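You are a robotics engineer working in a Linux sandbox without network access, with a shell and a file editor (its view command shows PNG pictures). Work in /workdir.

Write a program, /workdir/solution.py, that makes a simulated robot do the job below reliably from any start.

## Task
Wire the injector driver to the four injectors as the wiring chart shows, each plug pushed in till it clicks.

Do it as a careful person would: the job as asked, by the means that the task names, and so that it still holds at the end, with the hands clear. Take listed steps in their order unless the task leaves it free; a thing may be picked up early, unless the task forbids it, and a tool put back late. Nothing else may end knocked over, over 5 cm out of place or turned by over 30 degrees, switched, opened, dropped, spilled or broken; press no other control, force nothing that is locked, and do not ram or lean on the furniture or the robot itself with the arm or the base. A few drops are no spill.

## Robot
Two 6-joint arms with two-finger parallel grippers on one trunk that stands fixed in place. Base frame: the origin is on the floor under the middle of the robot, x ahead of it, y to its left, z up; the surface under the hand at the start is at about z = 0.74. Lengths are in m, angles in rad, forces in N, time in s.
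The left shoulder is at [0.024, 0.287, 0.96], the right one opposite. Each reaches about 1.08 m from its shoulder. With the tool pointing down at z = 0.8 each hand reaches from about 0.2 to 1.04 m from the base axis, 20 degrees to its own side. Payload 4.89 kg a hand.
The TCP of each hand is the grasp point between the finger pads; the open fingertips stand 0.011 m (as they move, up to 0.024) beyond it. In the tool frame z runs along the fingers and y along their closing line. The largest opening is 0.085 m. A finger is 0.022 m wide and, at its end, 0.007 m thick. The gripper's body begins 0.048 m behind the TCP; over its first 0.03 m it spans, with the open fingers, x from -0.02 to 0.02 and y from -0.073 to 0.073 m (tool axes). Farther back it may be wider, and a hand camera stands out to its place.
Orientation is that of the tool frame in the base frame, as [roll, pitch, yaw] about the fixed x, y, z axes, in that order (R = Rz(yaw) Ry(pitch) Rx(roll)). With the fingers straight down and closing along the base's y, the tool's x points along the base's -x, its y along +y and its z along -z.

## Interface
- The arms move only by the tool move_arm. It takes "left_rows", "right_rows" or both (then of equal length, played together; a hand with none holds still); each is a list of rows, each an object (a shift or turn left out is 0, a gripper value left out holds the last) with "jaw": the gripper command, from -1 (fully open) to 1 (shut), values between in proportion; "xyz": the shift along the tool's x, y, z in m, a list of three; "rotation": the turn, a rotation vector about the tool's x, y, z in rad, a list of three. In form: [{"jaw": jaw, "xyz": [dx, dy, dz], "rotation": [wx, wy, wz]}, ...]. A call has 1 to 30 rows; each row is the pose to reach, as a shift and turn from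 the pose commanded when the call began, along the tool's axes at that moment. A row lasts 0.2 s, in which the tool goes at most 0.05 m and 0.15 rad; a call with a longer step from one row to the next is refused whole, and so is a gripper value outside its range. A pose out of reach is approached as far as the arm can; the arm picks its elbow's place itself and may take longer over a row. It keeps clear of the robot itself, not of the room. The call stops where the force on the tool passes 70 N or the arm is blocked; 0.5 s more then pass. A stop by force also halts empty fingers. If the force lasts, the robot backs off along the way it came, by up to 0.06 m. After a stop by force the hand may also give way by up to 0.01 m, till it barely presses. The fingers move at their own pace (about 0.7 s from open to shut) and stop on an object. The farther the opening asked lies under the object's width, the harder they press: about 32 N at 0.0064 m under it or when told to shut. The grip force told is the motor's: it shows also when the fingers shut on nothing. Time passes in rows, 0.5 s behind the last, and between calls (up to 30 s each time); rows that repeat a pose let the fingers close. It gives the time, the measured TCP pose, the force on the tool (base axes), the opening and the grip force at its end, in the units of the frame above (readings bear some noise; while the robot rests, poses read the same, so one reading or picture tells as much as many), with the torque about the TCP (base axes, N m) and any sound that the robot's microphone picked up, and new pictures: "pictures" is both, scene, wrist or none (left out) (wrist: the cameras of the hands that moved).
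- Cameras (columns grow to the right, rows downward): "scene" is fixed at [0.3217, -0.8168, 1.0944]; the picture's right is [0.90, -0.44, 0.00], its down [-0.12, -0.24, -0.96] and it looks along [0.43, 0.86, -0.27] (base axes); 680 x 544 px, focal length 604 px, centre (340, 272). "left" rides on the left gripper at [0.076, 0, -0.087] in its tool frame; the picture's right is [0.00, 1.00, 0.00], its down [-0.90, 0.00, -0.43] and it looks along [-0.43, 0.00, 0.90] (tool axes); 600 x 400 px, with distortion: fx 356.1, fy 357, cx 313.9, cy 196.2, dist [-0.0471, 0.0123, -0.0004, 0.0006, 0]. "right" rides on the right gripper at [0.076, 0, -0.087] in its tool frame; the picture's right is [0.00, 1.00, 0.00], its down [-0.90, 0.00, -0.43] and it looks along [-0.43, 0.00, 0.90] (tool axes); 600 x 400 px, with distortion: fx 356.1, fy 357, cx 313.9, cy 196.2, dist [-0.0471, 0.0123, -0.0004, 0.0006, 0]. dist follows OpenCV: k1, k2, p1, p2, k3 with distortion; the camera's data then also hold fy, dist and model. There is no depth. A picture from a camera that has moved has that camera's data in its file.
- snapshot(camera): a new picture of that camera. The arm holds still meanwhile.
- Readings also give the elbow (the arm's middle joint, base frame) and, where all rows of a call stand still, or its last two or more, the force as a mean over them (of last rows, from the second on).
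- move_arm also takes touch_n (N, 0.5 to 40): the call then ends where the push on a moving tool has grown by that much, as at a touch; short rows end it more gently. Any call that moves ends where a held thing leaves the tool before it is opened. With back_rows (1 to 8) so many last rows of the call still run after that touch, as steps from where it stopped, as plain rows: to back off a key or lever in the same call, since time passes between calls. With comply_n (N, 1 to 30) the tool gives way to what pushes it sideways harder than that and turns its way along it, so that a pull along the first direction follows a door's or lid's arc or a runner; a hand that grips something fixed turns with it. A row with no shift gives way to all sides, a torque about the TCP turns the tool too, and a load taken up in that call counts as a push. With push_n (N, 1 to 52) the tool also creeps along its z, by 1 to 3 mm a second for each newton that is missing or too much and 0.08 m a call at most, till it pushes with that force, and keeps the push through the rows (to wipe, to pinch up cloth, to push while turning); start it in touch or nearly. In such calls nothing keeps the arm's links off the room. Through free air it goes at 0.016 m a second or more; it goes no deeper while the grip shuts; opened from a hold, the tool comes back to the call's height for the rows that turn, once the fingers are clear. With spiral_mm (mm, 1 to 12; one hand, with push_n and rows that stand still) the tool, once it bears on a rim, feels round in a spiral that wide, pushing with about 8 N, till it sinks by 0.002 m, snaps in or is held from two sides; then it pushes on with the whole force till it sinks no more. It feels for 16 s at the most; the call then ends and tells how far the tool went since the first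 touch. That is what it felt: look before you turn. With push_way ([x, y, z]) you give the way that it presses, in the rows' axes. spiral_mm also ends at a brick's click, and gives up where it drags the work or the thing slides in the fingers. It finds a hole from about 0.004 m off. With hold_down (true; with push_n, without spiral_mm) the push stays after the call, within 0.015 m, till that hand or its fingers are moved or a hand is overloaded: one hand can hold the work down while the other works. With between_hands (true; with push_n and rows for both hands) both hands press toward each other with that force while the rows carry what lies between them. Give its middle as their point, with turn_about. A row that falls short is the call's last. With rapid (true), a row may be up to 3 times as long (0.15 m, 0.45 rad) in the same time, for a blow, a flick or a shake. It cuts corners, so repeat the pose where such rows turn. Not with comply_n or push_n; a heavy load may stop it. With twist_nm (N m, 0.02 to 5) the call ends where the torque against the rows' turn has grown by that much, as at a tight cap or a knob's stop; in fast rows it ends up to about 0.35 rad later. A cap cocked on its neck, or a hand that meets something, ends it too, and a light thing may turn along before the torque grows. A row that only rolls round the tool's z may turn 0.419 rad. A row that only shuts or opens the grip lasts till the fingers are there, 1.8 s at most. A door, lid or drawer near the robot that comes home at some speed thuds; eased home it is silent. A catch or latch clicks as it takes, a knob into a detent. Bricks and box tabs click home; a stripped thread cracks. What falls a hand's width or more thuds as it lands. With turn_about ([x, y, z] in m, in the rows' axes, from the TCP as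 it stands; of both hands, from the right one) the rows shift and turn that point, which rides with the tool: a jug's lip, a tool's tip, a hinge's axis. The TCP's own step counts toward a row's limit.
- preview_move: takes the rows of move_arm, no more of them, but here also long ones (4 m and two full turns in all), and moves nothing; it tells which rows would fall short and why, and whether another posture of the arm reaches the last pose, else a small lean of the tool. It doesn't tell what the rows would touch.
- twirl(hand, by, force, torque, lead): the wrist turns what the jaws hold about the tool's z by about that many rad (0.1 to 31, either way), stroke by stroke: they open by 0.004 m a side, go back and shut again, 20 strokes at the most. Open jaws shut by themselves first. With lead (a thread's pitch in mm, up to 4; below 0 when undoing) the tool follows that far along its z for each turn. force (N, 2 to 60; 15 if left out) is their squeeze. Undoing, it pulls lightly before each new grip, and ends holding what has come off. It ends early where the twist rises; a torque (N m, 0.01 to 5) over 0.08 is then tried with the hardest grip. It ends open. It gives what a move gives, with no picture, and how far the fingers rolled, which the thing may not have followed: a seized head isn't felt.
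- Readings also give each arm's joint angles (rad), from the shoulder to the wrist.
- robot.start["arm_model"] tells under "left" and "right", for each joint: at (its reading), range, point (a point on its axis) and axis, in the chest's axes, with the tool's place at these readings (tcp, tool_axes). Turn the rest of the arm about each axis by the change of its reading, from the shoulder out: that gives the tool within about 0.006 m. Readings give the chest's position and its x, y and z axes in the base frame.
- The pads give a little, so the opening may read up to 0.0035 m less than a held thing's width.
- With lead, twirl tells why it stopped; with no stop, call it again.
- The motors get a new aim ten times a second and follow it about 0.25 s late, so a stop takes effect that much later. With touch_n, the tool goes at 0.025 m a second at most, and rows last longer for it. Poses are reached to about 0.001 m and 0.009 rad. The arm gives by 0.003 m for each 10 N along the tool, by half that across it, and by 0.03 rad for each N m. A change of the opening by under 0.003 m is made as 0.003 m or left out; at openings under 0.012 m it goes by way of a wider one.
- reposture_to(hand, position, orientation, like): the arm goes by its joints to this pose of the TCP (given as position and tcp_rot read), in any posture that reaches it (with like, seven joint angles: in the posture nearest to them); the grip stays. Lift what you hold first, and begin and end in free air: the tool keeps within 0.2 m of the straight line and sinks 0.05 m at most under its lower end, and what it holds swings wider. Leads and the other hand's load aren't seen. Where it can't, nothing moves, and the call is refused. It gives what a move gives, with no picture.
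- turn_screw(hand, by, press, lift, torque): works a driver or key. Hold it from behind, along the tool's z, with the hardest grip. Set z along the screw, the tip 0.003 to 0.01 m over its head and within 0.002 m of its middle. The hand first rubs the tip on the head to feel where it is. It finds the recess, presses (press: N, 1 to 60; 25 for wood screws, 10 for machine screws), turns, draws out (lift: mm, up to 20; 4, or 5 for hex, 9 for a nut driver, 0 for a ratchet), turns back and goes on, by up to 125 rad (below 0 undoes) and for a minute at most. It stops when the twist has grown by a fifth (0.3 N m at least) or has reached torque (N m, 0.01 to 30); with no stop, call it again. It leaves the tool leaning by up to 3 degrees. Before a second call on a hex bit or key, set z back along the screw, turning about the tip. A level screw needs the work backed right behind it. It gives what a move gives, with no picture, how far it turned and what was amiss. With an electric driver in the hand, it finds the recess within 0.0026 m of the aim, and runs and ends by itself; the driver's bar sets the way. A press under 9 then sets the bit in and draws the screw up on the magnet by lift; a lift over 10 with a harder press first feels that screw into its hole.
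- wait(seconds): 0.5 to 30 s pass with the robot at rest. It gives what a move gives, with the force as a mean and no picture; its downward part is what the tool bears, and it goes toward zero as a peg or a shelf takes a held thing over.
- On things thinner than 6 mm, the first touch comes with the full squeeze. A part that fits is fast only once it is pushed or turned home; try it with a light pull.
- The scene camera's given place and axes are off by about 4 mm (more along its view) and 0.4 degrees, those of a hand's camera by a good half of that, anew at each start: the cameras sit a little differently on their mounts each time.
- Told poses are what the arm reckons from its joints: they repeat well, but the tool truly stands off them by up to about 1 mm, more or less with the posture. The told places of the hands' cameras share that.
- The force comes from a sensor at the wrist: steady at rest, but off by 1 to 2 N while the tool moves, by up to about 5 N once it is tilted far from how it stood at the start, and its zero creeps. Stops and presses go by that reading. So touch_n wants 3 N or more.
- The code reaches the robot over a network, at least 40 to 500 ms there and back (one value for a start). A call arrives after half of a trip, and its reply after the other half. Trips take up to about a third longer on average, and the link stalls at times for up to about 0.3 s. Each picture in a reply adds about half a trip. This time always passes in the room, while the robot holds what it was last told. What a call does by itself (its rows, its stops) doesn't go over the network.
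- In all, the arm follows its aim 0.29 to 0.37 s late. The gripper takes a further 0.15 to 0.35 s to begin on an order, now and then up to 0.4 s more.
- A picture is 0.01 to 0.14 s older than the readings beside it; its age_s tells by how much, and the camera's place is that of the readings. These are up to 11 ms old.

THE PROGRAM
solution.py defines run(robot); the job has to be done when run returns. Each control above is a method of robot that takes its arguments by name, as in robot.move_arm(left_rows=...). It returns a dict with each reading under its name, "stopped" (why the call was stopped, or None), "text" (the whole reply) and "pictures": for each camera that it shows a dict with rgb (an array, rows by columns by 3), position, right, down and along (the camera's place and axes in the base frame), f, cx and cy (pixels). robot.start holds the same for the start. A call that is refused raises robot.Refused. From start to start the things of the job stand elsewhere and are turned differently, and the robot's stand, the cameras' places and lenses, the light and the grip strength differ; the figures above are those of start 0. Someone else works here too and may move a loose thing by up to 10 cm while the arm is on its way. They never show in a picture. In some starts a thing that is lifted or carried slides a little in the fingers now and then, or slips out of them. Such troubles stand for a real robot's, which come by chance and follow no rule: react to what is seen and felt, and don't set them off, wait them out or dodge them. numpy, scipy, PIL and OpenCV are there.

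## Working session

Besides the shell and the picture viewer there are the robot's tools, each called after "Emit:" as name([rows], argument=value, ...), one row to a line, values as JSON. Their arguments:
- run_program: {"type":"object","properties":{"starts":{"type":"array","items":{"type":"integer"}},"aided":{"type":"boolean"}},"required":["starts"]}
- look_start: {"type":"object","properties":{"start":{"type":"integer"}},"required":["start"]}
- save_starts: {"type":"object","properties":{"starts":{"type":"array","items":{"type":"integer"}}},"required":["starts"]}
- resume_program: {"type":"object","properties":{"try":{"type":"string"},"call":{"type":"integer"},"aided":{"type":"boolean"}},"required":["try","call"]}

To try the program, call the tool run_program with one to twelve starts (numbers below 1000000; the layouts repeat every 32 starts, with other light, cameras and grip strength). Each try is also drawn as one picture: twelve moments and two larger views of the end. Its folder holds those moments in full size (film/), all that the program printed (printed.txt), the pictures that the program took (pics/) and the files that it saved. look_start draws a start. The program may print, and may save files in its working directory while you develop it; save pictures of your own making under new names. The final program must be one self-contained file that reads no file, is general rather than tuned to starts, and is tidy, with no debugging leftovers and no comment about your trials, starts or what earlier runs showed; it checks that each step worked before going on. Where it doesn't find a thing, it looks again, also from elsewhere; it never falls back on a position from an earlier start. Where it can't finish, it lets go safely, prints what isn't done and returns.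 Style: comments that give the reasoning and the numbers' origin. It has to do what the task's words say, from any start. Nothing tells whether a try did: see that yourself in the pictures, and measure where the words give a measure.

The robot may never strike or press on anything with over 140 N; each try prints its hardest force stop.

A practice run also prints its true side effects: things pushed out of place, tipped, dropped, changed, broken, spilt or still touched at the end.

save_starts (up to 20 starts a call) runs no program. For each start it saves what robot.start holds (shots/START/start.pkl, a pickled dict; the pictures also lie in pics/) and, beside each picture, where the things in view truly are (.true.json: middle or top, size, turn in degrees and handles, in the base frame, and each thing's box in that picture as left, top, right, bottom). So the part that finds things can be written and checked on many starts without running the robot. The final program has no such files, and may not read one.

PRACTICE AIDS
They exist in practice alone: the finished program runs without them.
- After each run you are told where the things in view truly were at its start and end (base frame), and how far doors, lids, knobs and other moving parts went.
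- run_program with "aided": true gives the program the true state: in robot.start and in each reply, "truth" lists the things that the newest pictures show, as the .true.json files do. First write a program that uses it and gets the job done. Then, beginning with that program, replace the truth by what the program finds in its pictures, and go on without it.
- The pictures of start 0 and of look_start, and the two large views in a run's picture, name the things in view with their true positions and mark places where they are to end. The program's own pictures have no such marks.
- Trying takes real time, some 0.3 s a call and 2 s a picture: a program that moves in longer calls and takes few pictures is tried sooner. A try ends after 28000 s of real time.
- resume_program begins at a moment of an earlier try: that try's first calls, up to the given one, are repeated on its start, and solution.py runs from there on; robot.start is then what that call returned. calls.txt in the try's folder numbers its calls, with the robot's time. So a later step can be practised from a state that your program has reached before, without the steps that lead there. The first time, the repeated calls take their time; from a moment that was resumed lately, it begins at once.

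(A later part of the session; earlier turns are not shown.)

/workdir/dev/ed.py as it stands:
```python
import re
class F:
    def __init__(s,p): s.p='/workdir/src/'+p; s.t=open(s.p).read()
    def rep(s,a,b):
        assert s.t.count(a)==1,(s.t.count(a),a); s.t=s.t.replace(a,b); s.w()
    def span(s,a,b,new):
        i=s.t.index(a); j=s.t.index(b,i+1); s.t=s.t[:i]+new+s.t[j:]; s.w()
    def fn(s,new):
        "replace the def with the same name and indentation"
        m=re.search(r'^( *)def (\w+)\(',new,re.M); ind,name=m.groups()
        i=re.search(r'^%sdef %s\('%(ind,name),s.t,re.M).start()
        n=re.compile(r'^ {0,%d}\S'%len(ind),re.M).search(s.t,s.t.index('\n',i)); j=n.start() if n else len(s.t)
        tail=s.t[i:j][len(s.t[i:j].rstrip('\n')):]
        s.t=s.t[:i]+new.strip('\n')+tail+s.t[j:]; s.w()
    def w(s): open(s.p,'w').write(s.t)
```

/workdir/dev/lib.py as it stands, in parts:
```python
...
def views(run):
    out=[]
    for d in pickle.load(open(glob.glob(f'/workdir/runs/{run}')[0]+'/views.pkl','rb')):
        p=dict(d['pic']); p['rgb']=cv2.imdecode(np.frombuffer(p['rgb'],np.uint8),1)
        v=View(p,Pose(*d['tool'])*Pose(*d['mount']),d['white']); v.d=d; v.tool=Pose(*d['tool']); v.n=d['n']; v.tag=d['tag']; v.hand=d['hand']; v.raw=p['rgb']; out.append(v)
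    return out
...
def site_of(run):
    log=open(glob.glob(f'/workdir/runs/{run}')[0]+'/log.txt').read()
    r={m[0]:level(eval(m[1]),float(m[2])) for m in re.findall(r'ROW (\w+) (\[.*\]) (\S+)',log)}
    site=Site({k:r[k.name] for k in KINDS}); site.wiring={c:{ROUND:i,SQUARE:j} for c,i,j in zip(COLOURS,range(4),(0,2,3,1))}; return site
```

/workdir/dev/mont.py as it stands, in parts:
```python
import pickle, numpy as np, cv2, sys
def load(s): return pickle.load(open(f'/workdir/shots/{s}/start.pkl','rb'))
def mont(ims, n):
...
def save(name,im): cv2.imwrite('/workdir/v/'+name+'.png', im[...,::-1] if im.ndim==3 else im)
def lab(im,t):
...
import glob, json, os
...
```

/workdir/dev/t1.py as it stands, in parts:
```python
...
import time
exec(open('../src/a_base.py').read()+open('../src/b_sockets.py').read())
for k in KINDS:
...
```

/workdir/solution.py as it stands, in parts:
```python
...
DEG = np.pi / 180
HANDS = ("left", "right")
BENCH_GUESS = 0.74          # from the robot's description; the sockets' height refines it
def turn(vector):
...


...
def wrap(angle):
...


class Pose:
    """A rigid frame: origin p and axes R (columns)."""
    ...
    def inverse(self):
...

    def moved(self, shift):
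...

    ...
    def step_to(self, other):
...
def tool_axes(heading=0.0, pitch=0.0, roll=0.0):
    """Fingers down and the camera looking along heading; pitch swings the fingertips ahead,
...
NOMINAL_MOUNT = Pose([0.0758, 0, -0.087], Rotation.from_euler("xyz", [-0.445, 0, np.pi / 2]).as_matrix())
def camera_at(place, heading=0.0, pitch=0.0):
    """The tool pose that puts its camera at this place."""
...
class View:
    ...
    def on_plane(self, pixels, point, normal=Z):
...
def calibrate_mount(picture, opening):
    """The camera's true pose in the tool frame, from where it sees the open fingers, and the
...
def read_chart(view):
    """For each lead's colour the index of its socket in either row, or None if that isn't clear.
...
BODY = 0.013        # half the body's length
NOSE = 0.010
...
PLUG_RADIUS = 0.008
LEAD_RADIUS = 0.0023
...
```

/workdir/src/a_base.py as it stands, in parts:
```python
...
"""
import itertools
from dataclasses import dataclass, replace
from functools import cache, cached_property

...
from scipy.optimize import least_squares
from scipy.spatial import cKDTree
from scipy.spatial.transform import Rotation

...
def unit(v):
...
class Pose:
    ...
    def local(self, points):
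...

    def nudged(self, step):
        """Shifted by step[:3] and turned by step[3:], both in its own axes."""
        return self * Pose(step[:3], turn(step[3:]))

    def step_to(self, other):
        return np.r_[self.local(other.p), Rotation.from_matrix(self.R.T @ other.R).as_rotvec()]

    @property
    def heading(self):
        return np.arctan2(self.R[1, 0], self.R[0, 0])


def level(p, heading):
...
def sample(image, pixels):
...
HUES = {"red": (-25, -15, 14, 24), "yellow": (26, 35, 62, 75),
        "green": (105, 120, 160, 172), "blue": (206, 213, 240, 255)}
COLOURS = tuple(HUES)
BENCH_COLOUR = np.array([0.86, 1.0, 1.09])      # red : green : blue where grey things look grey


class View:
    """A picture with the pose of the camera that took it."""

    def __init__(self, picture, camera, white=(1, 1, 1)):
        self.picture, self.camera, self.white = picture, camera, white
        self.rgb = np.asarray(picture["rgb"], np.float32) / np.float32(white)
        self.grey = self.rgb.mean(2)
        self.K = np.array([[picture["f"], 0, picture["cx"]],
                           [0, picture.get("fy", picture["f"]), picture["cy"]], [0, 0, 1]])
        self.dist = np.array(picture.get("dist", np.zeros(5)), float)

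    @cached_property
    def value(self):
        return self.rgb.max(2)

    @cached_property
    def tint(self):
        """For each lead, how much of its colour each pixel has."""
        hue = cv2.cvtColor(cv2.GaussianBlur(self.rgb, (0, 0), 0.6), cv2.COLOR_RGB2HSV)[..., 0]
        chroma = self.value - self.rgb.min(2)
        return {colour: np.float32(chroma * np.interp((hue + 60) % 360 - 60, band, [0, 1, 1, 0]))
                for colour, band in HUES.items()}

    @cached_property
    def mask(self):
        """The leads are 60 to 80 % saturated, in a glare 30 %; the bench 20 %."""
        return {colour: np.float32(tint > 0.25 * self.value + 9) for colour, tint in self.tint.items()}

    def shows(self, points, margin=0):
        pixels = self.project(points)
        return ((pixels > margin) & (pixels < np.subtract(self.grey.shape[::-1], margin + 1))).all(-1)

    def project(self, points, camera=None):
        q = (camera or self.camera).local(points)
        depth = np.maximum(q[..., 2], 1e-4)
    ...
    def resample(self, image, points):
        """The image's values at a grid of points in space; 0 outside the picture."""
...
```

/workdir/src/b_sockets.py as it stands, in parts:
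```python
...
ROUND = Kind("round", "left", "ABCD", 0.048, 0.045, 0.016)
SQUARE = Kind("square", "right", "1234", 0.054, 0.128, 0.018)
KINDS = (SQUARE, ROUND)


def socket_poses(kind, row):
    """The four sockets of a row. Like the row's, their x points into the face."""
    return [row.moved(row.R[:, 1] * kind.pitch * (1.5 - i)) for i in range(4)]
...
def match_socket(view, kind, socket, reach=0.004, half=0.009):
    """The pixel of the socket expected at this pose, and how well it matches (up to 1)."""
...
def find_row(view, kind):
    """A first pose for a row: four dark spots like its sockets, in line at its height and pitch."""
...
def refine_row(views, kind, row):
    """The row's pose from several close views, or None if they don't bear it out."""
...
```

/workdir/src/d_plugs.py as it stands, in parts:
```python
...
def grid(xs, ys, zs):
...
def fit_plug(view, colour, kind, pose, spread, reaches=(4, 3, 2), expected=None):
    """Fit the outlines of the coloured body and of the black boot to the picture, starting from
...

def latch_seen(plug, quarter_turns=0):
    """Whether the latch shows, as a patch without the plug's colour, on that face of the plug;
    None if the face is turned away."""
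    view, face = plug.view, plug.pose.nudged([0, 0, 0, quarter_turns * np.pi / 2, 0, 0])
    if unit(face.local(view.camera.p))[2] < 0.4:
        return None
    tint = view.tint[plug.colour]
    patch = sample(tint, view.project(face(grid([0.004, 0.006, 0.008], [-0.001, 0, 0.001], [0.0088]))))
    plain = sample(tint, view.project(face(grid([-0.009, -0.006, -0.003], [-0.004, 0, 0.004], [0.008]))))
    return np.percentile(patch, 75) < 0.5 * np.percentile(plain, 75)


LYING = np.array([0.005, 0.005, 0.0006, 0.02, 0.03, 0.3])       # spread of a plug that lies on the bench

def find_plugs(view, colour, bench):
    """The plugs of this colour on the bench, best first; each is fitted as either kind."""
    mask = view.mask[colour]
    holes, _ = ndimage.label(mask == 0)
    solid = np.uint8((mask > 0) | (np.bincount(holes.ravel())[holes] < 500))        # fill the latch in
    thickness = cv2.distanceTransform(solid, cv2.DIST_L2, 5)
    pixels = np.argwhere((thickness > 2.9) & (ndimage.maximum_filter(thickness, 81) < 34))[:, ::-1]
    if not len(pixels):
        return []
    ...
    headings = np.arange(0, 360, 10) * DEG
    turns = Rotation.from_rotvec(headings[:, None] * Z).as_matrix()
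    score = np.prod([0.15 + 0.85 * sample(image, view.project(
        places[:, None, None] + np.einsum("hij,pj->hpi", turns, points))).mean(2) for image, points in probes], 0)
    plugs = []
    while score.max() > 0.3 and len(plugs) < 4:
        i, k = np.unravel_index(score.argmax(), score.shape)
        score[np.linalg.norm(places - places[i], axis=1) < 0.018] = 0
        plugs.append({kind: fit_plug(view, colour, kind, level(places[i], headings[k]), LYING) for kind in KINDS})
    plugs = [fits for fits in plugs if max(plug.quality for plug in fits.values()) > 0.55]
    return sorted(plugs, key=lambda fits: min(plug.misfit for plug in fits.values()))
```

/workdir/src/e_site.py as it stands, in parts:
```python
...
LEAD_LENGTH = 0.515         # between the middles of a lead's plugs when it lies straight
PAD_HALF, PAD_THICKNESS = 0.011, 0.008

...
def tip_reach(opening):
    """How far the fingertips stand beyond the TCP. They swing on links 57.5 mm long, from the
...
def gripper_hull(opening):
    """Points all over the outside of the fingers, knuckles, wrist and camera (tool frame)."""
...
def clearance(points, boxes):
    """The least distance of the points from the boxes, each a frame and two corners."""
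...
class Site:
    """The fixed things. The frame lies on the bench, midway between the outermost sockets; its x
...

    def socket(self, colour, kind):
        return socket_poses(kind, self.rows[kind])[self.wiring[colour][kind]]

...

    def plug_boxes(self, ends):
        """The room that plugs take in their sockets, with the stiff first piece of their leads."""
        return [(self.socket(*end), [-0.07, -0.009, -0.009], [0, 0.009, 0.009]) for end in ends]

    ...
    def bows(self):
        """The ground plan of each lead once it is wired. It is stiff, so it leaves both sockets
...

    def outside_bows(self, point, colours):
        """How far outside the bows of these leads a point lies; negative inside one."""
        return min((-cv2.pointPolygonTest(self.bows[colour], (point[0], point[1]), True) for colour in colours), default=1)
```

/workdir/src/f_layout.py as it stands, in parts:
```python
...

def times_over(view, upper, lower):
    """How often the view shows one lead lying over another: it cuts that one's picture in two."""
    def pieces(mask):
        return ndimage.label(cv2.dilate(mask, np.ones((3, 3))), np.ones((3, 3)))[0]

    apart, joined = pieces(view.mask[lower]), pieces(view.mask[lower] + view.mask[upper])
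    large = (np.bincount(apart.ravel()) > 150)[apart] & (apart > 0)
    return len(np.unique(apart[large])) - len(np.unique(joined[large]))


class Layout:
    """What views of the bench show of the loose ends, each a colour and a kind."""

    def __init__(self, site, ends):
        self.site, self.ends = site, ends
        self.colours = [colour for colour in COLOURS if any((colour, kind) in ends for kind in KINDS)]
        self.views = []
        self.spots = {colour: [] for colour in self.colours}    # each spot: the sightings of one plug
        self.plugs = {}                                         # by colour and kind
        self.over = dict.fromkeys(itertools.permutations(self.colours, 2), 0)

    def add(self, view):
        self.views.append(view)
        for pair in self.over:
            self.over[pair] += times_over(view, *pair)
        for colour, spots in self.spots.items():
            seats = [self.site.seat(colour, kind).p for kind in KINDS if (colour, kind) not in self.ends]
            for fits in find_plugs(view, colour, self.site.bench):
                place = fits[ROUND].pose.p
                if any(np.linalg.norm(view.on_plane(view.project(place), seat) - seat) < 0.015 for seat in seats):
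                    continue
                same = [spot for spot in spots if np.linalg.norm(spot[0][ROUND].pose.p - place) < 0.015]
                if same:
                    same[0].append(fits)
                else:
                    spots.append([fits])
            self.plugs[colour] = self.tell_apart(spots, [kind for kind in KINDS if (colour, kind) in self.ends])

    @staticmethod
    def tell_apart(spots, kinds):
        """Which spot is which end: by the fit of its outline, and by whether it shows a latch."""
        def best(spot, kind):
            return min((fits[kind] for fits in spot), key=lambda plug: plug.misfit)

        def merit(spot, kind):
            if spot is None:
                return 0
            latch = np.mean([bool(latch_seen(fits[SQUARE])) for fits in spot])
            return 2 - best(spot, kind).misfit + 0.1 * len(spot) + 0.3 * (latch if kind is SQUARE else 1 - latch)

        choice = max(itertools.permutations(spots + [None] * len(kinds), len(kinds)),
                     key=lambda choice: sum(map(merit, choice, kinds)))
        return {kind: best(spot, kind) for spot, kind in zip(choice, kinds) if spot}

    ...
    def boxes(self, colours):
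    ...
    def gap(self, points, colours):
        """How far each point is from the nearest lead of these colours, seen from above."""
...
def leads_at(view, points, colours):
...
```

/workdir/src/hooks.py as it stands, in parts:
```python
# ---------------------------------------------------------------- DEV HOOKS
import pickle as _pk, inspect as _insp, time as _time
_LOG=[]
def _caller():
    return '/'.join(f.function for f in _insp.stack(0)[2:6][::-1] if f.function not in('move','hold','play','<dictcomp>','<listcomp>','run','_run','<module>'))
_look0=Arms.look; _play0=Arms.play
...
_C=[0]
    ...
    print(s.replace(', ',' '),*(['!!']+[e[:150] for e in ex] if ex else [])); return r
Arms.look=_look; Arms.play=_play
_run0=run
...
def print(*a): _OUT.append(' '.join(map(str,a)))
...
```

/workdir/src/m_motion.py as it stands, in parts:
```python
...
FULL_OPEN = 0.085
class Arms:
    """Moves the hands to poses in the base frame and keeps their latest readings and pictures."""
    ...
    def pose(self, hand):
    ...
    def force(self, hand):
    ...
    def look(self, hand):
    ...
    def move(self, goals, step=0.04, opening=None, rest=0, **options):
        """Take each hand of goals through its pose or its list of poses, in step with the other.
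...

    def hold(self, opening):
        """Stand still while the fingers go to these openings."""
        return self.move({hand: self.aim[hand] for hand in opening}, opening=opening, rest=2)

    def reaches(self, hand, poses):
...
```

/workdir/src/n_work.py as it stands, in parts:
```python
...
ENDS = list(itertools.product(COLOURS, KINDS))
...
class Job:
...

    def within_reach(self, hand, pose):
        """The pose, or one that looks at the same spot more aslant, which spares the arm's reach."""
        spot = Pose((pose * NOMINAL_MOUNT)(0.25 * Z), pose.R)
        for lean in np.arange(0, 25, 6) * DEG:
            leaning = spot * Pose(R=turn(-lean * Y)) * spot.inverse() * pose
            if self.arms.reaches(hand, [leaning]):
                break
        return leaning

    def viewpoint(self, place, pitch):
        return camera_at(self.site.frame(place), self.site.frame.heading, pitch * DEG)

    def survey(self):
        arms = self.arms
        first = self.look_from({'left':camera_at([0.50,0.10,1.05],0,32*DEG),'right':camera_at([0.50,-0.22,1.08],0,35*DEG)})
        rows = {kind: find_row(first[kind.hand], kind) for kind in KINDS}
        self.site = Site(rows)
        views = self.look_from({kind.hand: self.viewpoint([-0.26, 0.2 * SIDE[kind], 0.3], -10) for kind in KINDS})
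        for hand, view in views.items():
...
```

View /workdir/v/a.png

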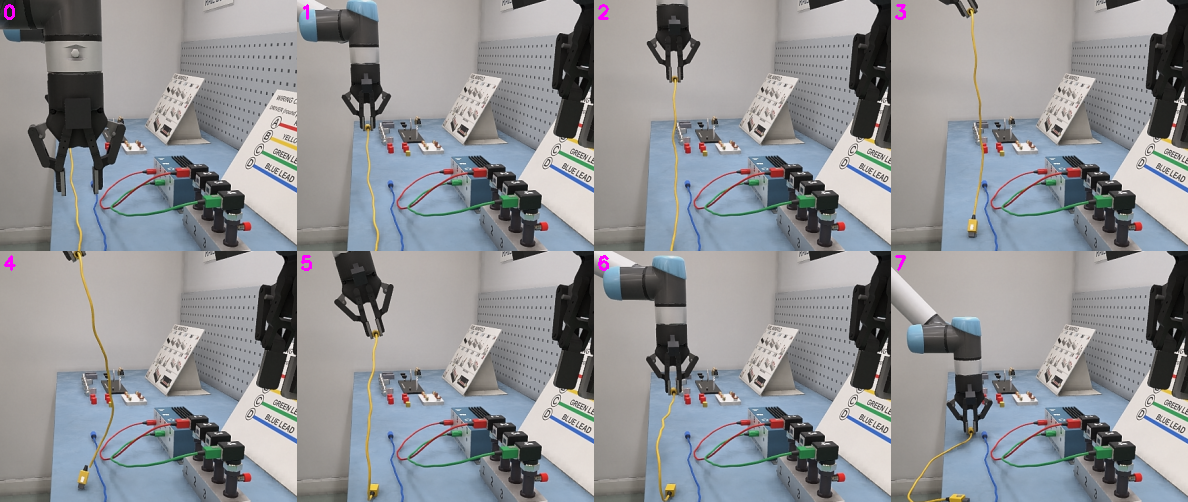

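```bash
cd /workdir/dev; cat > /tmp/e.py <<'EOF'
from ed import F
f=F('a_base.py')
f.rep("from scipy.spatial import cKDTree\n","from scipy.sparse.csgraph import minimum_spanning_tree\nfrom scipy.spatial import cKDTree\n")
f.rep("COLOURS = tuple(HUES)\nBENCH_COLOUR = np.array([0.86, 1.0, 1.09])      # red : green : blue where grey things look grey\n",
'''COLOURS = tuple(HUES)
BENCH_COLOUR = np.array([0.86, 1.0, 1.09])      # red : green : blue where grey things look grey


def others(colour):
    return [other for other in COLOURS if other != colour]
''')
f=F('d_plugs.py')
f.rep('''    @property
    def box(self):''','''    @cached_property
    def shows_latch(self):
        """The latch shows as a patch without the plug's colour, near the nose."""
        def tint(points):
            return np.percentile(sample(self.view.tint[self.colour], self.view.project(self.pose(points))), 75)

        patch = grid([0.004, 0.006, 0.008], [-0.001, 0, 0.001], [0.0088])
        plain = grid([-0.009, -0.006, -0.003], [-0.004, 0, 0.004], [0.008])
        return bool(unit(self.pose.local(self.view.camera.p))[2] > 0.4 and tint(patch) < 0.5 * tint(plain))

    @property
    def upright(self):
        return self.kind is ROUND or self.pose.R[2, 2] > 0.7 and self.shows_latch

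    @property
    def box(self):''')
f.span('def latch_seen','def find_plugs','''def fit_lying(view, colour, kind, pose, reaches=(4, 3, 2)):
    """Fit a plug that lies on the bench. A square one that shows no latch may lie on its side."""
    spread = np.array([0.005, 0.005, 0.0006, 0.02, 0.03, 0.3])
    flat = fit_plug(view, colour, kind, pose, spread, reaches)
    if flat.upright:
        return flat
    facing = pose.nudged([0, 0, 0.001, -np.copysign(np.pi / 2, pose.local(view.camera.p)[1]), 0, 0])
    on_side = fit_plug(view, colour, kind, facing, spread[[0, 2, 1, 3, 5, 4]], reaches)
    return on_side if on_side.shows_latch or on_side.misfit < flat.misfit else flat


''')
f.rep("fit_plug(view, colour, kind, level(places[i], headings[k]), LYING)","fit_lying(view, colour, kind, level(places[i], headings[k]))")
f=F('f_layout.py')
f.span('def times_over','class Layout','''def lying_over(view, colour):
    """The leads that cut this one's picture in pieces, once for each cut: they lie over it."""
    contours = cv2.findContours(np.uint8(view.mask[colour]), cv2.RETR_EXTERNAL, cv2.CHAIN_APPROX_NONE)[0]
    pieces = sorted((contour[:, 0] for contour in contours if len(contour) > 40), key=len)[-12:]
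    widths, cuts = np.zeros((len(pieces) + 1,) * 2), {}
    for i, j in itertools.combinations(range(len(pieces)), 2):
        distance, nearest = cKDTree(pieces[i]).query(pieces[j])
        k = distance.argmin()
        widths[i, j], cuts[i, j] = distance[k], np.linspace(pieces[i][nearest[k]], pieces[j][k], 30)
    for pair in np.argwhere(minimum_spanning_tree(widths * (widths < 130)).toarray()):
        shares = {other: sample(view.mask[other], cuts[min(pair), max(pair)]).mean() for other in others(colour)}
        if sum(shares.values()) > 0.3:
            yield from (other for other, share in shares.items() if share > 0.12)


''')
f.rep('''        for pair in self.over:
            self.over[pair] += times_over(view, *pair)
        for colour, spots in self.spots.items():
''','''        for colour, spots in self.spots.items():
            self.over.update((upper, colour) for upper in lying_over(view, colour))
''')
f.rep("self.over = dict.fromkeys(itertools.permutations(self.colours, 2), 0)","self.over = Counter()                                   # sightings of an upper lead over a lower")
f.rep("key=lambda plug: plug.misfit)","key=lambda plug: (not plug.upright, plug.misfit))")
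f.rep("bool(latch_seen(fits[SQUARE]))","fits[SQUARE].shows_latch")
F('a_base.py').rep("import itertools\n","import itertools\nfrom collections import Counter\n")
EOF
python - < /tmp/e.py; cat > t12.py <<'EOF'
from lib import *
for r,i0 in [('013_start1',9),('013_start2',9),('013_start3',9),('013_start4',9),('013_start5',9),('013_start6',9),('014_start8',9),('014_start10',9),('014_start11',9),('014_start11',16),('014_start11',26),('014_start12',9),('014_start13',9),('014_start15',9),('014_start11',63),('014_start11',78)]:
    V=views(r); L=Layout(site_of(r),set(ENDS)); t=time.time()
    for v in V[i0:i0+4]: L.add(v)
    print(r,i0,{a[0]+b[0]:n for (a,b),n in L.over.items()},'%.1f'%(time.time()-t),[c[0] for c in COLOURS if SQUARE in L.plugs[c] and not L.plugs[c][SQUARE].upright])
    if i0>60:
        for s in L.spots['red']: print('  ',s[0][ROUND].pose.p.round(3),[(round(f[ROUND].misfit,2),round(f[SQUARE].misfit,2),round(f[SQUARE].pose.R[2,2])) for f in s])
EOF
python t12.py | sed 's/np.float64//g'
```

```text
013_start1 9 {'gr': 4, 'gb': 3, 'yr': 1} 1.3 []
013_start2 9 {'br': 2} 1.4 []
013_start3 9 {} 1.5 []
013_start4 9 {'by': 2} 1.5 []
013_start5 9 {'gr': 4, 'yb': 1} 1.3 []
013_start6 9 {'gy': 4} 1.3 []
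014_start8 9 {'rg': 3, 'gb': 2} 1.3 []
014_start10 9 {} 1.4 []
014_start11 9 {'gr': 6, 'rg': 2} 1.4 []
014_start11 16 {'gr': 3, 'rg': 2, 'gb': 2} 1.3 []
014_start11 26 {'yr': 3, 'rg': 2, 'yg': 2, 'yb': 2, 'gb': 1, 'gr': 2} 1.4 []
014_start12 9 {'yr': 4} 1.5 []
014_start13 9 {} 1.2 []
014_start15 9 {} 1.3 []
014_start11 63 {'br': 4, 'gr': 4, 'ry': 7, 'by': 6, 'bg': 7, 'rg': 4, 'rb': 4} 2.4 ['r', 'y', 'b']
   [0.722 0.255 0.749] [((0.38), (0.64), 0), ((0.48), (1.07), 0)]
   [ 0.551 -0.211  0.749] [((0.16), (0.14), 0)]
014_start11 78 {'br': 4, 'gr': 4, 'ry': 6, 'by': 6, 'bg': 6, 'rg': 4, 'rb': 4} 2.2 ['r', 'y', 'g', 'b']
   [0.722 0.256 0.749] [((0.39), (0.58), 0), ((0.48), (1.06), 0)]
   [ 0.571 -0.226  0.749] [((0.13), (0.15), 0)]
```

```bash
cd /workdir/dev; cat > top.py <<'EOF'
from lib import *
# top-down mosaics of the overviews of a run: python top.py RUN [indices of overviews]
r=sys.argv[1]; V=views(r); site=site_of(r)
log=open(f'/workdir/runs/{r}/log.txt').read().split('\n')
groups=[];cur=[]
for l in log:
    m=re.search(r'\[view (\d+)',l)
    if m and 'overview' in V[int(m[1])].tag: cur.append(int(m[1]))
    if l.startswith('  over'): groups.append(cur); cur=[]
idx=[int(a) for a in sys.argv[2].split(',')] if len(sys.argv)>2 else range(len(groups))
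s=0.0015
xs=np.arange(0.02,-0.32,-s); ys=np.arange(0.45,-0.45,-s)
G=site.frame(xs[:,None,None]*X+ys[None,:,None]*Y+0.004*Z)
ims=[]
for k in idx:
    out=np.zeros(G.shape,np.float32)
    for i in groups[k][:4][::-1]:
        v=V[i]; im=v.resample(v.rgb,G); px=v.project(G)
        fingers=(px[...,1]>240)&((px[...,0]<200)|(px[...,0]>430))
        m=v.shows(G)&~fingers&((ys>0) if v.hand=='left' else (ys<=0))[None]
        if i not in groups[k][2:4]: m&=(out.sum(2)==0)|(xs>-0.0)[:,None]
        out[m]=im[m]
    ims.append(lab(np.uint8(out.clip(0,255)),f'{k} v{groups[k][0]}'))
print(len(groups)); save('a',mont(ims,2))
EOF
python top.py 014_start12 0,1,2,3,4,5
```

```text
14
```

View /workdir/v/a.png

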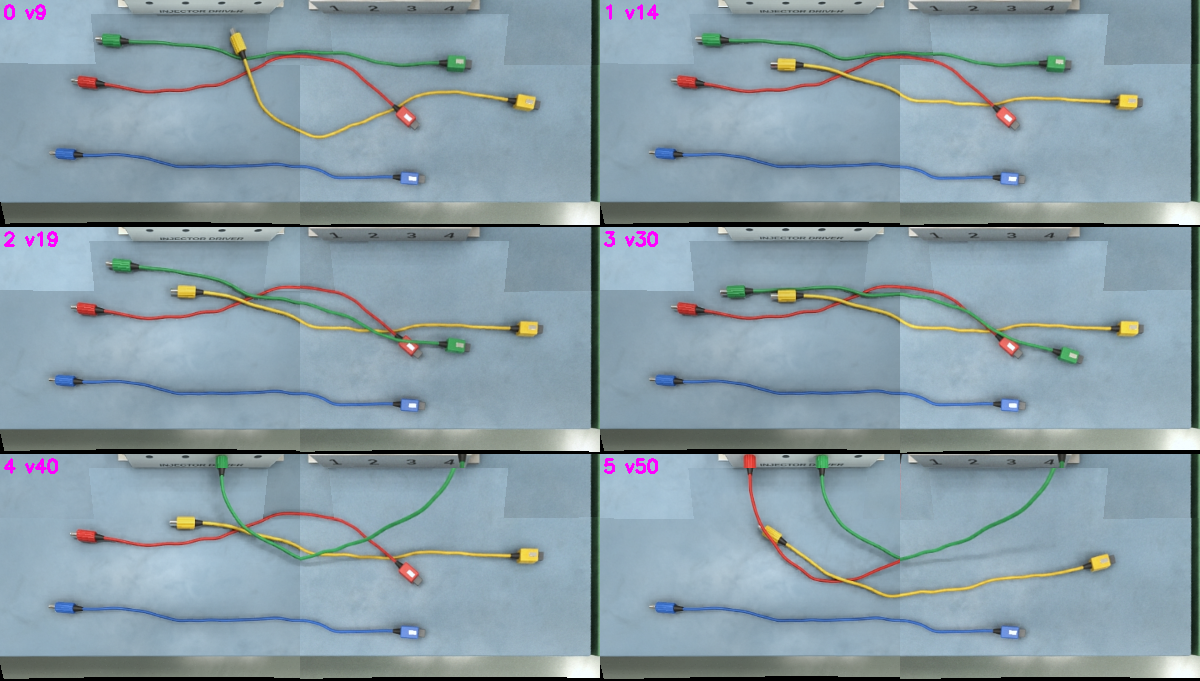

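```bash
cd /workdir/src; mkdir -p ../old; mv n_work.py x_exp.py ../old/
cat > g_grips.py <<'EOF'
# ---------------------------------------------------------------- grips

HOVER = 0.06        # from this far short of a plug, the hand's camera has it in mid-picture


@dataclass(frozen=True)
class Grip:
    """A way to take a plug from above."""
    width: float        # of the plug between the pads
    depth: float        # how far the fingertips reach past its axis
    pitch: float
    yaw: float = 0.0    # of the tool against the plug; at 0 the camera is over the lead
    back: float = 0.0   # from the middle of the body to the middle of the pads

    @property
    def opening(self):
        return self.width + 0.008       # 4 mm a side is twice the error of a close sighting

    def tool(self, plug):
        heading = plug.heading + self.yaw
        axes = tool_axes(heading, self.pitch)
        return Pose(level(plug.p, heading)(-self.back * X), axes) * Pose((self.depth - tip_reach(self.width)) * Z)

    def room(self, plug, boxes):
        """The gripper's least distance from the boxes on its way in."""
        hull = np.vstack([gripper_hull(self.opening) - short * Z for short in (0, HOVER / 2, HOVER)])
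        return clearance(self.tool(plug)(hull), boxes)


def side_grip(kind, pitch, tips=0.001):
    """The firm grip, with the lowest corner of the fingertips this high over the bench. The pads
    sit a little back, so that the hand stays off the socket's face when the plug is home."""
    depth = (PLUG_RADIUS - tips - PAD_HALF * np.sin(pitch)) / np.cos(pitch)
    return Grip(kind.width, depth, pitch, back=0.003)


def end_grip(pitch, yaw, back=0.0):
    """A pinch on the two ends of the body, just above the nose and the boot (4.75 mm in radius).
    It is good enough to shift a plug, and needs no room beside it."""
    return Grip(2 * BODY, -0.0048, pitch, yaw, back)


def boot_grip(pitch):
    """For shifting a plug whose body lies too close to something."""
    return replace(side_grip(ROUND, pitch), width=0.009, back=BODY + PAD_HALF + 0.002)


def rolling_grips(heading):
    """Two pinches on the ends of a square plug, 80 degrees apart about its axis: from one to the
    other it tips onto its next face. They keep off the corners of its nose, 7.8 mm out."""
    yaw = -np.copysign(np.pi / 2, heading)
    return [replace(end_grip(pitch * DEG, yaw), depth=-0.008) for pitch in (40, -40)]


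# Best first. Leaning by more than 25 degrees, the pinch would squeeze a round plug out sideways.
EASY_GRIPS = [end_grip(pitch * DEG, yaw * DEG) for pitch in (10, 18, 0) for yaw in (-90, 90)]
SHIFTING_GRIPS = (EASY_GRIPS + [boot_grip(pitch * DEG) for pitch in (0, 15, 30)]
                  + [end_grip(pitch * DEG, yaw * DEG, back) for yaw in (-90, 90)
                     for pitch, back in ((10, 0.007), (18, 0.007), (25, 0), (25, 0.007), (-15, 0))])


def beside(plug):
    """Points beside a plug where a lead would come under the fingers of the side grip."""
    aside = np.linspace(0.01, 0.019, 5)
    points = grid(np.linspace(-0.014, 0.008, 7), np.r_[aside, -aside], [LEAD_RADIUS - PLUG_RADIUS])
    return level(plug.p, plug.heading)(points)


EOF
cat > h_plan.py <<'EOF'
# ---------------------------------------------------------------- planning

@dataclass
class Progress:
    """What is known of the job so far, mostly by end."""
    lean: dict = field(default_factory=dict)            # the tool's pitch that reaches the socket
    plugged: set = field(default_factory=set)
    balked: set = field(default_factory=set)            # couldn't be taken where it lies
    shifted: Counter = field(default_factory=Counter)
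    missed: set = field(default_factory=set)            # ends with a grip that didn't hold them
    over: Counter = field(default_factory=Counter)      # as in Layout, with older sightings fading
    setbacks: Counter = field(default_factory=Counter)  # by colour

    @property
    def wired(self):
        return [colour for colour in COLOURS if all((colour, kind) in self.plugged for kind in KINDS)]

    def firm_grip(self, plug):
        return side_grip(plug.kind, self.lean[plug.end])


class Planner:
    """Decides, from one overview, in which order to work and where to put plugs. Wherever it
    appears, wired holds the leads that will be wired by the time a plug is wanted."""

    def __init__(self, site, layout, progress):
        self.site, self.layout, self.progress = site, layout, progress

    def fixed_boxes(self, wired):
        return self.site.boxes + self.site.plug_boxes(self.progress.plugged | set(itertools.product(wired, KINDS)))

    def has_room(self, plug, pose, wired=()):
        """Whether the hand could take the plug in this pose, and roll it over if need be. Beyond
        these headings the wrist would run out of turn, or the camera would face the fixtures."""
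        heading = wrap(pose.heading - self.site.frame.heading)
        grips = [self.progress.firm_grip(plug)] + ([] if plug.upright else rolling_grips(heading))
        return (-60 * DEG < SIDE[plug.kind] * heading < 140 * DEG
                and all(grip.room(pose, self.fixed_boxes(wired)) > 0.004 for grip in grips))

    def awkward(self, plug, wired):
        """Whether the plug has to be shifted before it can be taken."""
        layout, pose = self.layout, plug.pose
        if plug.end in self.progress.balked or not self.has_room(plug, pose, wired):
            return True
        mate = layout.plugs[plug.colour].get(MATE[plug.kind])
        if mate:
            own, other = (SIDE[plug.kind] * self.site.frame.local(p)[1] for p in (pose.p, mate.pose.p))
            if own - other < HANDS_APART and own < -other:
                return True
        later = set(layout.colours) - {plug.colour, *wired}
        return not self.progress.shifted[plug.end] and (
            self.progress.firm_grip(plug).room(pose, layout.boxes(later)) < 0.001
            or plug.kind is ROUND and layout.gap(beside(pose), later).min() < 0.002
            or self.site.outside_bows(pose.p, wired) < 0.025)

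    def shifting_grips(self, plug, wired=()):
        """The grips to shift the plug by that have room, best first."""
        loose = self.layout.boxes(set(self.layout.colours) - {plug.colour, *wired})
        grips = [grip for grip in SHIFTING_GRIPS
                 if abs(wrap(plug.pose.heading + grip.yaw - self.site.frame.heading)) < 120 * DEG
                 and grip.room(plug.pose, self.fixed_boxes(wired)) > 0.003 and grip.room(plug.pose, loose) > 0.001]
        return sorted(grips, key=lambda grip: (plug.end, grip) in self.progress.missed)

    def free_place(self, plug, wired, around):
        """Where to shift a plug, and at what cost (as a length): not far, clear of the leads
        around it, and so that neither end of its lead will lie under a wired one."""
        site, layout, side, start = self.site, self.layout, SIDE[plug.kind], plug.pose.p
        places = site.frame(grid(np.arange(FRONT, -0.075, 0.01), side * np.arange(0.08, 0.4, 0.015), [PLUG_RADIUS]))
        paths = np.linspace(start, places, 40)
        way = np.linalg.norm(places - start, axis=1)
        cost = way + (way < 0.015) + 20 * (0.03 - layout.gap(places, around)).clip(0)
        cost += 20 * (0.02 - layout.gap(places - 0.03 * side * site.frame.R[:, 1], around)).clip(0)
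        for colour in around:
            # Lifted over a lead that is wired earlier, it would be carried off on that one.
            harmful = colour in wired or self.progress.over[colour, plug.colour] > 1
            cost += (layout.gap(paths, [colour]).min(0) < 0.004) * (1 if harmful else 0.06)
            for other in layout.plugs[colour].values():
                cost += 10 * (0.04 - np.linalg.norm(places - other.pose.p, axis=1)).clip(0)
        ends = [places]
        mate = layout.plugs[plug.colour].get(MATE[plug.kind])
        if mate:        # best of all the lead stays straight and its other end where it is
            span = np.linalg.norm(mate.pose.p - places, axis=1)
            ends.append(places + (mate.pose.p - places) * (LEAD_LENGTH / span).clip(0, 1)[:, None])
            cost += abs(span - span.clip(TAUT, LEAD_LENGTH)) + 10 * (HANDS_APART + 0.05 - span).clip(0)
        elif (plug.colour, MATE[plug.kind]) in self.progress.plugged:
            span = np.linalg.norm(site.seat(plug.colour, MATE[plug.kind]).p - places, axis=1)
            cost += 50 * (span - TETHER).clip(0)
        for end in ends:
            cost += 10 * (0.04 - np.array([site.outside_bows(place, wired) for place in end])).clip(0)
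        for i in cost.argsort():
            pose = level(places[i], site.frame.heading + side * np.pi / 2)
            if self.has_room(plug, pose.moved(0.012 * site.frame.R[:, 0]), wired):
                break
        return cost[i], pose

    def plan(self):
        """The lead to wire next, and the plugs to shift before that, with their new places. Upper
        leads go before those under them; among such orders the one with the least shifting wins."""
        layout, progress = self.layout, self.progress
        awkward, free_place, grips = cache(self.awkward), cache(self.free_place), cache(self.shifting_grips)

        def shut_in(plug, wired):
            return (set(EASY_GRIPS).isdisjoint(grips(plug, frozenset(wired)))
                    or self.site.outside_bows(plug.pose.p, wired) < 0.02 + plug.kind.height / 2)

        def weigh(order):
            cost, shifts = 0, []
            for i, colour in enumerate(order):
                wired, later = frozenset([*progress.wired, *order[:i]]), order[i + 1:]
                # The first lead has the shortest way, so it drags a lead that lies on it least.
                cost += sum(min(progress.over[upper, colour], 6) for upper in later) * (0.5 if wired else 0.25)
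                if any((colour, kind) in progress.plugged for kind in KINDS):
                    cost += 3 * i
                elif not layout.plugs[colour]:
                    cost += 10 * len(later)
                cost += 2 * max(progress.setbacks[colour] - 3, 0) * len(later)
                for plug in layout.plugs[colour].values():
                    if awkward(plug, wired):
                        # It can wait for its own turn, unless a wired lead would shut it in.
                        due = next(k for k in range(i + 1) if k == i or shut_in(plug, order[:k + 1]))
                        length, place = free_place(plug, wired, frozenset(order[due:]) - {colour})
                        cost += 0.05 + length
                        shifts += [(plug, place)] * (due == 0)
            return cost, order, shifts

        cost, order, shifts = min(map(weigh, itertools.permutations(layout.colours)), key=lambda plan: plan[0])
        print("  order", order, round(cost, 2), len(shifts))  #DEV
        return order[0], shifts

    def resting_places(self, colour):
        """Where to put down the ends of a lead that aren't plugged: clear of the other leads, and
        with little slack, or the lead would bulge over the bench's edge."""
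        site, loose = self.site, set(self.layout.colours) - {colour, *self.progress.wired}
        kinds = [kind for kind in KINDS if (colour, kind) not in self.progress.plugged]

        def poses(middle):
            return {kind: site.frame * level(middle + SIDE[kind] * TAUT / 2 * Y, SIDE[kind] * np.pi / 2)
                    for kind in kinds}

        def merit(middle):
            total = -0.01 * np.linalg.norm(middle[:2] - [FRONT + 0.02, 0])
            for kind, pose in poses(middle).items():
                total += min(0.02, self.layout.gap(beside(pose), loose).min(),
                             site.outside_bows(pose.p, self.progress.wired) - 0.025)
                if len(kinds) == 1:
                    span = np.linalg.norm(site.seat(colour, MATE[kind]).p - pose.p)
                    total -= 5 * abs(span - np.clip(span, TETHER - 0.06, TETHER))
            return total

        lanes = np.arange(FRONT, -0.195 if len(kinds) == 2 else -0.11, 0.01)
        aside = np.linspace(-1, 1, 21) * (0.05 if len(kinds) == 2 else 0.2)
        return poses(max(grid(lanes, aside, [PLUG_RADIUS]), key=merit))


EOF
cat > n_look.py <<'EOF'
# ---------------------------------------------------------------- looking

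class Setback(Exception):
    """A step didn't work."""


def find_rows(arms):
    """First poses of both rows of sockets, from a sweep of the bench before the robot."""
    rows = {}
    for ahead, aside in itertools.product((0.5, 0.6, 0.4), (0, -0.15, 0.15)):
        views = arms.look_from({"left": camera_at([ahead, 0.1 + aside, BENCH_GUESS + 0.31], 0, 32 * DEG),
                                "right": camera_at([ahead, -0.22 + aside, BENCH_GUESS + 0.34], 0, 35 * DEG)})
        for kind in KINDS:
            rows[kind] = rows.get(kind) or find_row(views[kind.hand], kind) or find_row(views[MATE[kind].hand], kind)
        if all(rows.values()):
            return rows
    raise Setback("the sockets weren't found")


def calibrate(arms, site):
    """Find each camera's mount and colour cast, with the bare bench behind the fingers."""
    best = dict.fromkeys(HANDS, 0)
    for ahead, aside in ((-0.26, 0.2), (-0.24, 0.33), (-0.3, 0.26)):
        views = arms.look_from({kind.hand: site.viewpoint([ahead, aside * SIDE[kind], 0.3], -10) for kind in KINDS})
        for hand, view in views.items():
            mount, quality = calibrate_mount(view.picture, arms.opening(hand))
            print("  mount", hand, quality)  #DEV
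            if not best[hand]:
                bench = np.median(np.asarray(view.picture["rgb"])[100:300, 200:420].reshape(-1, 3), 0)
                arms.white[hand] = bench / bench[1] / BENCH_COLOUR
            if quality > best[hand]:
                arms.mount[hand], best[hand] = mount, quality
        if min(best.values()) > 0.7:
            break


def measure_rows(arms, rough):
    """Exact poses of the rows, each by the hand that will plug it, so that the errors of that
    arm cancel. Steep and flat views together fix how far off the face is."""
    views, rows = [], {}
    for back, up, pitch in ((0.13, 0.17, 15), (0.17, 0.08, 42), (0.15, 0.13, 28), (0.2, 0.07, 48)):
        views.append(arms.look_from({kind.hand: camera_at(row([-back, 0, up]), row.heading, pitch * DEG)
                                     for kind, row in rough.items()}))
        if len(views) > 1:
            for kind in KINDS:
                rows[kind] = rows.get(kind) or refine_row([pair[kind.hand] for pair in views], kind, rough[kind])
            if all(rows.values()):
                return rows
    raise Setback("the sockets couldn't be measured")


def find_wiring(arms, site):
    """Read the chart, which stands behind the sockets."""
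    for ahead, aside in itertools.product((-0.08, -0.16, -0.02), (-0.05, -0.2, 0.08)):
        arms.move({"left": site.viewpoint([-0.2, max(0.3, aside + 0.35), 0.36], -10)})
        wiring = read_chart(arms.look_from({"right": site.viewpoint([ahead, aside, 0.3], 45)})["right"])
        if wiring:
            return wiring
    raise Setback("the chart couldn't be read")


def survey(arms):
    calibrate(arms, Site(find_rows(arms)))
    site = Site(measure_rows(arms, find_rows(arms)))
    for k in KINDS: print('  ROW', k.name, site.rows[k].p.round(4).tolist(), round(site.rows[k].heading, 4))  #DEV
    site.wiring = find_wiring(arms, site)
    return site


def overview(arms, site, ends):
    """See how these loose ends lie: from two places, and from more as long as one is missing."""
    layout = Layout(site, ends)
    for ahead, aside, pitch in ((-0.12, 0.18, -8), (-0.24, 0.18, -8), (-0.1, 0.36, 5), (-0.24, 0.42, -8),
                                (-0.36, 0.15, 15)):
        if len(layout.views) < 4 or any(map(layout.lacks, layout.colours)):
            goals = {kind.hand: site.viewpoint([ahead, aside * SIDE[kind], 0.36], pitch) for kind in KINDS}
            for view in arms.look_from(goals).values():
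                layout.add(view)
    print("  over", {a[0] + b[0]: v for (a, b), v in layout.over.items() if a in layout.colours})  #DEV
    for c in layout.colours: print("  lies", c, *["%s %s %d q%.2f %s" % (k.name, (site.frame.local(p.pose.p)[:2] * 1e3).round(), p.pose.heading / DEG, p.quality, p.upright) for k, p in layout.plugs[c].items()])  #DEV
    return layout


def inspect(arms, site, ends):
    """The plugs among these ends that are seen in their sockets, home or not. As long as one
    isn't plainly home it is looked at from elsewhere, since a lead may hang in front of it."""
    spread = np.array([0.005, 0.001, 0.0005, 0.01, 0.02, 0.02])
    found = {end: [] for end in ends}
    for back, aside, pitch in ((0.1, 0, 5), (0.07, 0.05, 0), (0.15, 0.02, 15)):
        views = arms.look_from({kind.hand: camera_at(row([-back, aside * SIDE[kind], 0.2]), row.heading, pitch * DEG)
                                for kind, row in site.rows.items()})
        for (colour, kind), fits in found.items():
            fits += [fit_plug(views[kind.hand], colour, kind, site.seat(colour, kind, out), spread, (8, 5, 3, 2))
                     for out in (0, 0.006)]
        best = [min(fits, key=lambda plug: plug.misfit) for fits in found.values()]
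        for p in best: print("  seated", p.colour, p.kind.name, round(p.quality, 2), (site.seat(*p.end).step_to(p.pose)[:3] * 1e3).round(1))  #DEV
        if all(plug.quality > 0.5 and site.is_home(plug) for plug in best):
            break
    return {plug.end: plug for plug in best if plug.quality > 0.4}


EOF
cat > o_work.py <<'EOF'
# ---------------------------------------------------------------- handling the leads

TRAVEL = 0.2        # height of the TCP over the bench that clears the injectors
SNAG = 5            # a pull on a lead that is above the force sensor's noise, and unplugs nothing

# A socket's mouth takes a nose that is up to 1.5 mm off: where to try, aside and up.
SEARCH = 0.0015 * np.array([(0, 0), (0, 1), (0, -1), (1, 0), (-1, 0), (0, 2), (0, -2)])


class Handler:
    """The things that the hands do with one lead at a time."""

    def __init__(self, arms, site, progress):
        self.arms, self.site, self.progress = arms, site, progress
        self.held = {}          # by kind: the plug's pose in the tool frame

    def withdraw(self, kinds):
        """Draw the hands back along their fingers, then up and out of each other's way."""
        paths, frame = {}, self.site.frame
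        for kind in kinds:
            clear = self.arms.aim[kind.hand] * Pose(-0.03 * Z)
            x, y, z = frame.local(clear.p)
            path = [clear, Pose(frame([min(x, -0.06), y, TRAVEL]), clear.R)] if z < TRAVEL + 0.02 else []
            paths[kind.hand] = path + [self.site.viewpoint([-0.2, 0.34 * SIDE[kind], 0.36], 0)]
        self.arms.move(paths)

    def make_way(self, kind, place):
        """Take the other hand away from where this one is going to work."""
        aside = max(0.34, HANDS_APART + 0.06 - SIDE[kind] * self.site.frame.local(place)[1])
        self.arms.move({MATE[kind].hand: self.site.viewpoint([-0.22, -aside * SIDE[kind], 0.36], 0)})

    def balk(self, plugs, why):
        self.progress.balked.update(plug.end for plug in plugs)
        raise Setback(why)

    def sight_lying(self, plug, view):
        lying = level([*plug.pose.p[:2], self.site.bench + PLUG_RADIUS], plug.pose.heading)
        plug = fit_lying(view, plug.colour, plug.kind, lying, (8, 4, 2))
        print("  hover", plug.colour, plug.kind.name, round(plug.quality, 2), (lying.step_to(plug.pose) * 1e3).round(1), plug.upright)  #DEV
        if plug.quality < 0.45:
            raise Setback("the plug isn't where it was")
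        return plug

    def reach(self, plugs, grips):
        """Bring the open fingers round the plugs. Each is sighted again from close above, which
        updates plugs and grips (both by kind)."""
        arms, progress = self.arms, self.progress

        def tools(short=0.0):
            return {kind.hand: grips[kind].tool(plug.pose) * Pose(-short * Z) for kind, plug in plugs.items()}

        for kind, plug in plugs.items():
            if len(plugs) == 1:
                self.make_way(kind, plug.pose.p)
        paths = {hand: [pose.moved(max(self.site.bench + TRAVEL - pose.p[2], 0) * Z), pose]
                 for hand, pose in tools(HOVER).items()}
        far = [plug for kind, plug in plugs.items() if not arms.reaches(kind.hand, paths[kind.hand])]
        if far or not arms.move(paths, 0.03, {kind.hand: grips[kind].opening for kind in plugs}, rest=2):
            self.balk(far or plugs.values(), "the hand can't get over the plug")
        for kind, plug in plugs.items():
            if plug.end in progress.plugged:
                continue
            plugs[kind] = plug = self.sight_lying(plug, arms.look(kind.hand))
            crowd = leads_at(plug.view, beside(plug.pose), others(plug.colour)).mean()
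            print("  crowd %.2f" % crowd)  #DEV
            if crowd > 0.02 and grips[kind] == progress.firm_grip(plug):
                if kind is SQUARE:      # its flat sides hold in a grip that stays above the other lead
                    grips[kind] = side_grip(kind, grips[kind].pitch, 2 * LEAD_RADIUS + 0.0004)
                elif progress.shifted[plug.end] < 3:
                    self.balk([plug], "another lead lies against the plug")
        arms.settle(tools(0.025), 0.001)
        for hand, goal in tools().items():
            if not arms.move({hand: goal}, touch_n=8):
                arms.move({hand: arms.aim[hand] * Pose(-0.001 * Z)})

    def grasp(self, plugs, grips, slack):
        """Close the fingers on the plugs; depth and width have to be right within slack."""
        arms = self.arms
        self.reach(plugs, grips)
        high = [plug for kind, plug in plugs.items()
                if np.linalg.norm(arms.pose(kind.hand).p - grips[kind].tool(plug.pose).p) > 2.4 * slack]
        if high:
            self.balk(high, "something is in the fingers' way")
        arms.hold({kind.hand: 0 for kind in plugs})
        missed = [plug for kind, plug in plugs.items() if abs(arms.opening(kind.hand) - grips[kind].width) > slack]
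        if missed:
            self.balk(missed, "the fingers didn't close on the plug alone")

    def shift(self, plug, grip, goal, last_grip=None):
        """Move a plug to another place, just high enough to clear the other plugs. It is let go
        3 mm up, so that the opening fingers can't wedge it against the bench."""
        arms, progress, hand = self.arms, self.progress, plug.kind.hand
        print("drag", plug.colour, plug.kind.name, "yaw %d pitch %d back %d" % (grip.yaw / DEG, grip.pitch / DEG, grip.back * 1e3), (self.site.frame.local(plug.pose.p)[:2] * 1e3).round(), "to", (self.site.frame.local(goal.p)[:2] * 1e3).round())  #DEV
        progress.shifted[plug.end] += 1
        progress.missed.add((plug.end, grip))
        self.grasp({plug.kind: plug}, {plug.kind: grip}, 0.004)
        progress.missed.remove((plug.end, grip))
        progress.balked.discard(plug.end)
        there = (last_grip or grip).tool(goal)
        arms.move({hand: [pose.moved(2 * PLUG_RADIUS * Z) for pose in (arms.aim[hand], there)]}, touch_n=SNAG + 1)
        arms.move({hand: arms.aim[hand].moved((there.p[2] + 0.003 - arms.aim[hand].p[2]) * Z)}, touch_n=SNAG)
        arms.hold({hand: grip.opening})
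        self.withdraw([plug.kind])

    def roll_over(self, plug):
        """Give a square plug a quarter turn, unless a look from the side shows its latch on top
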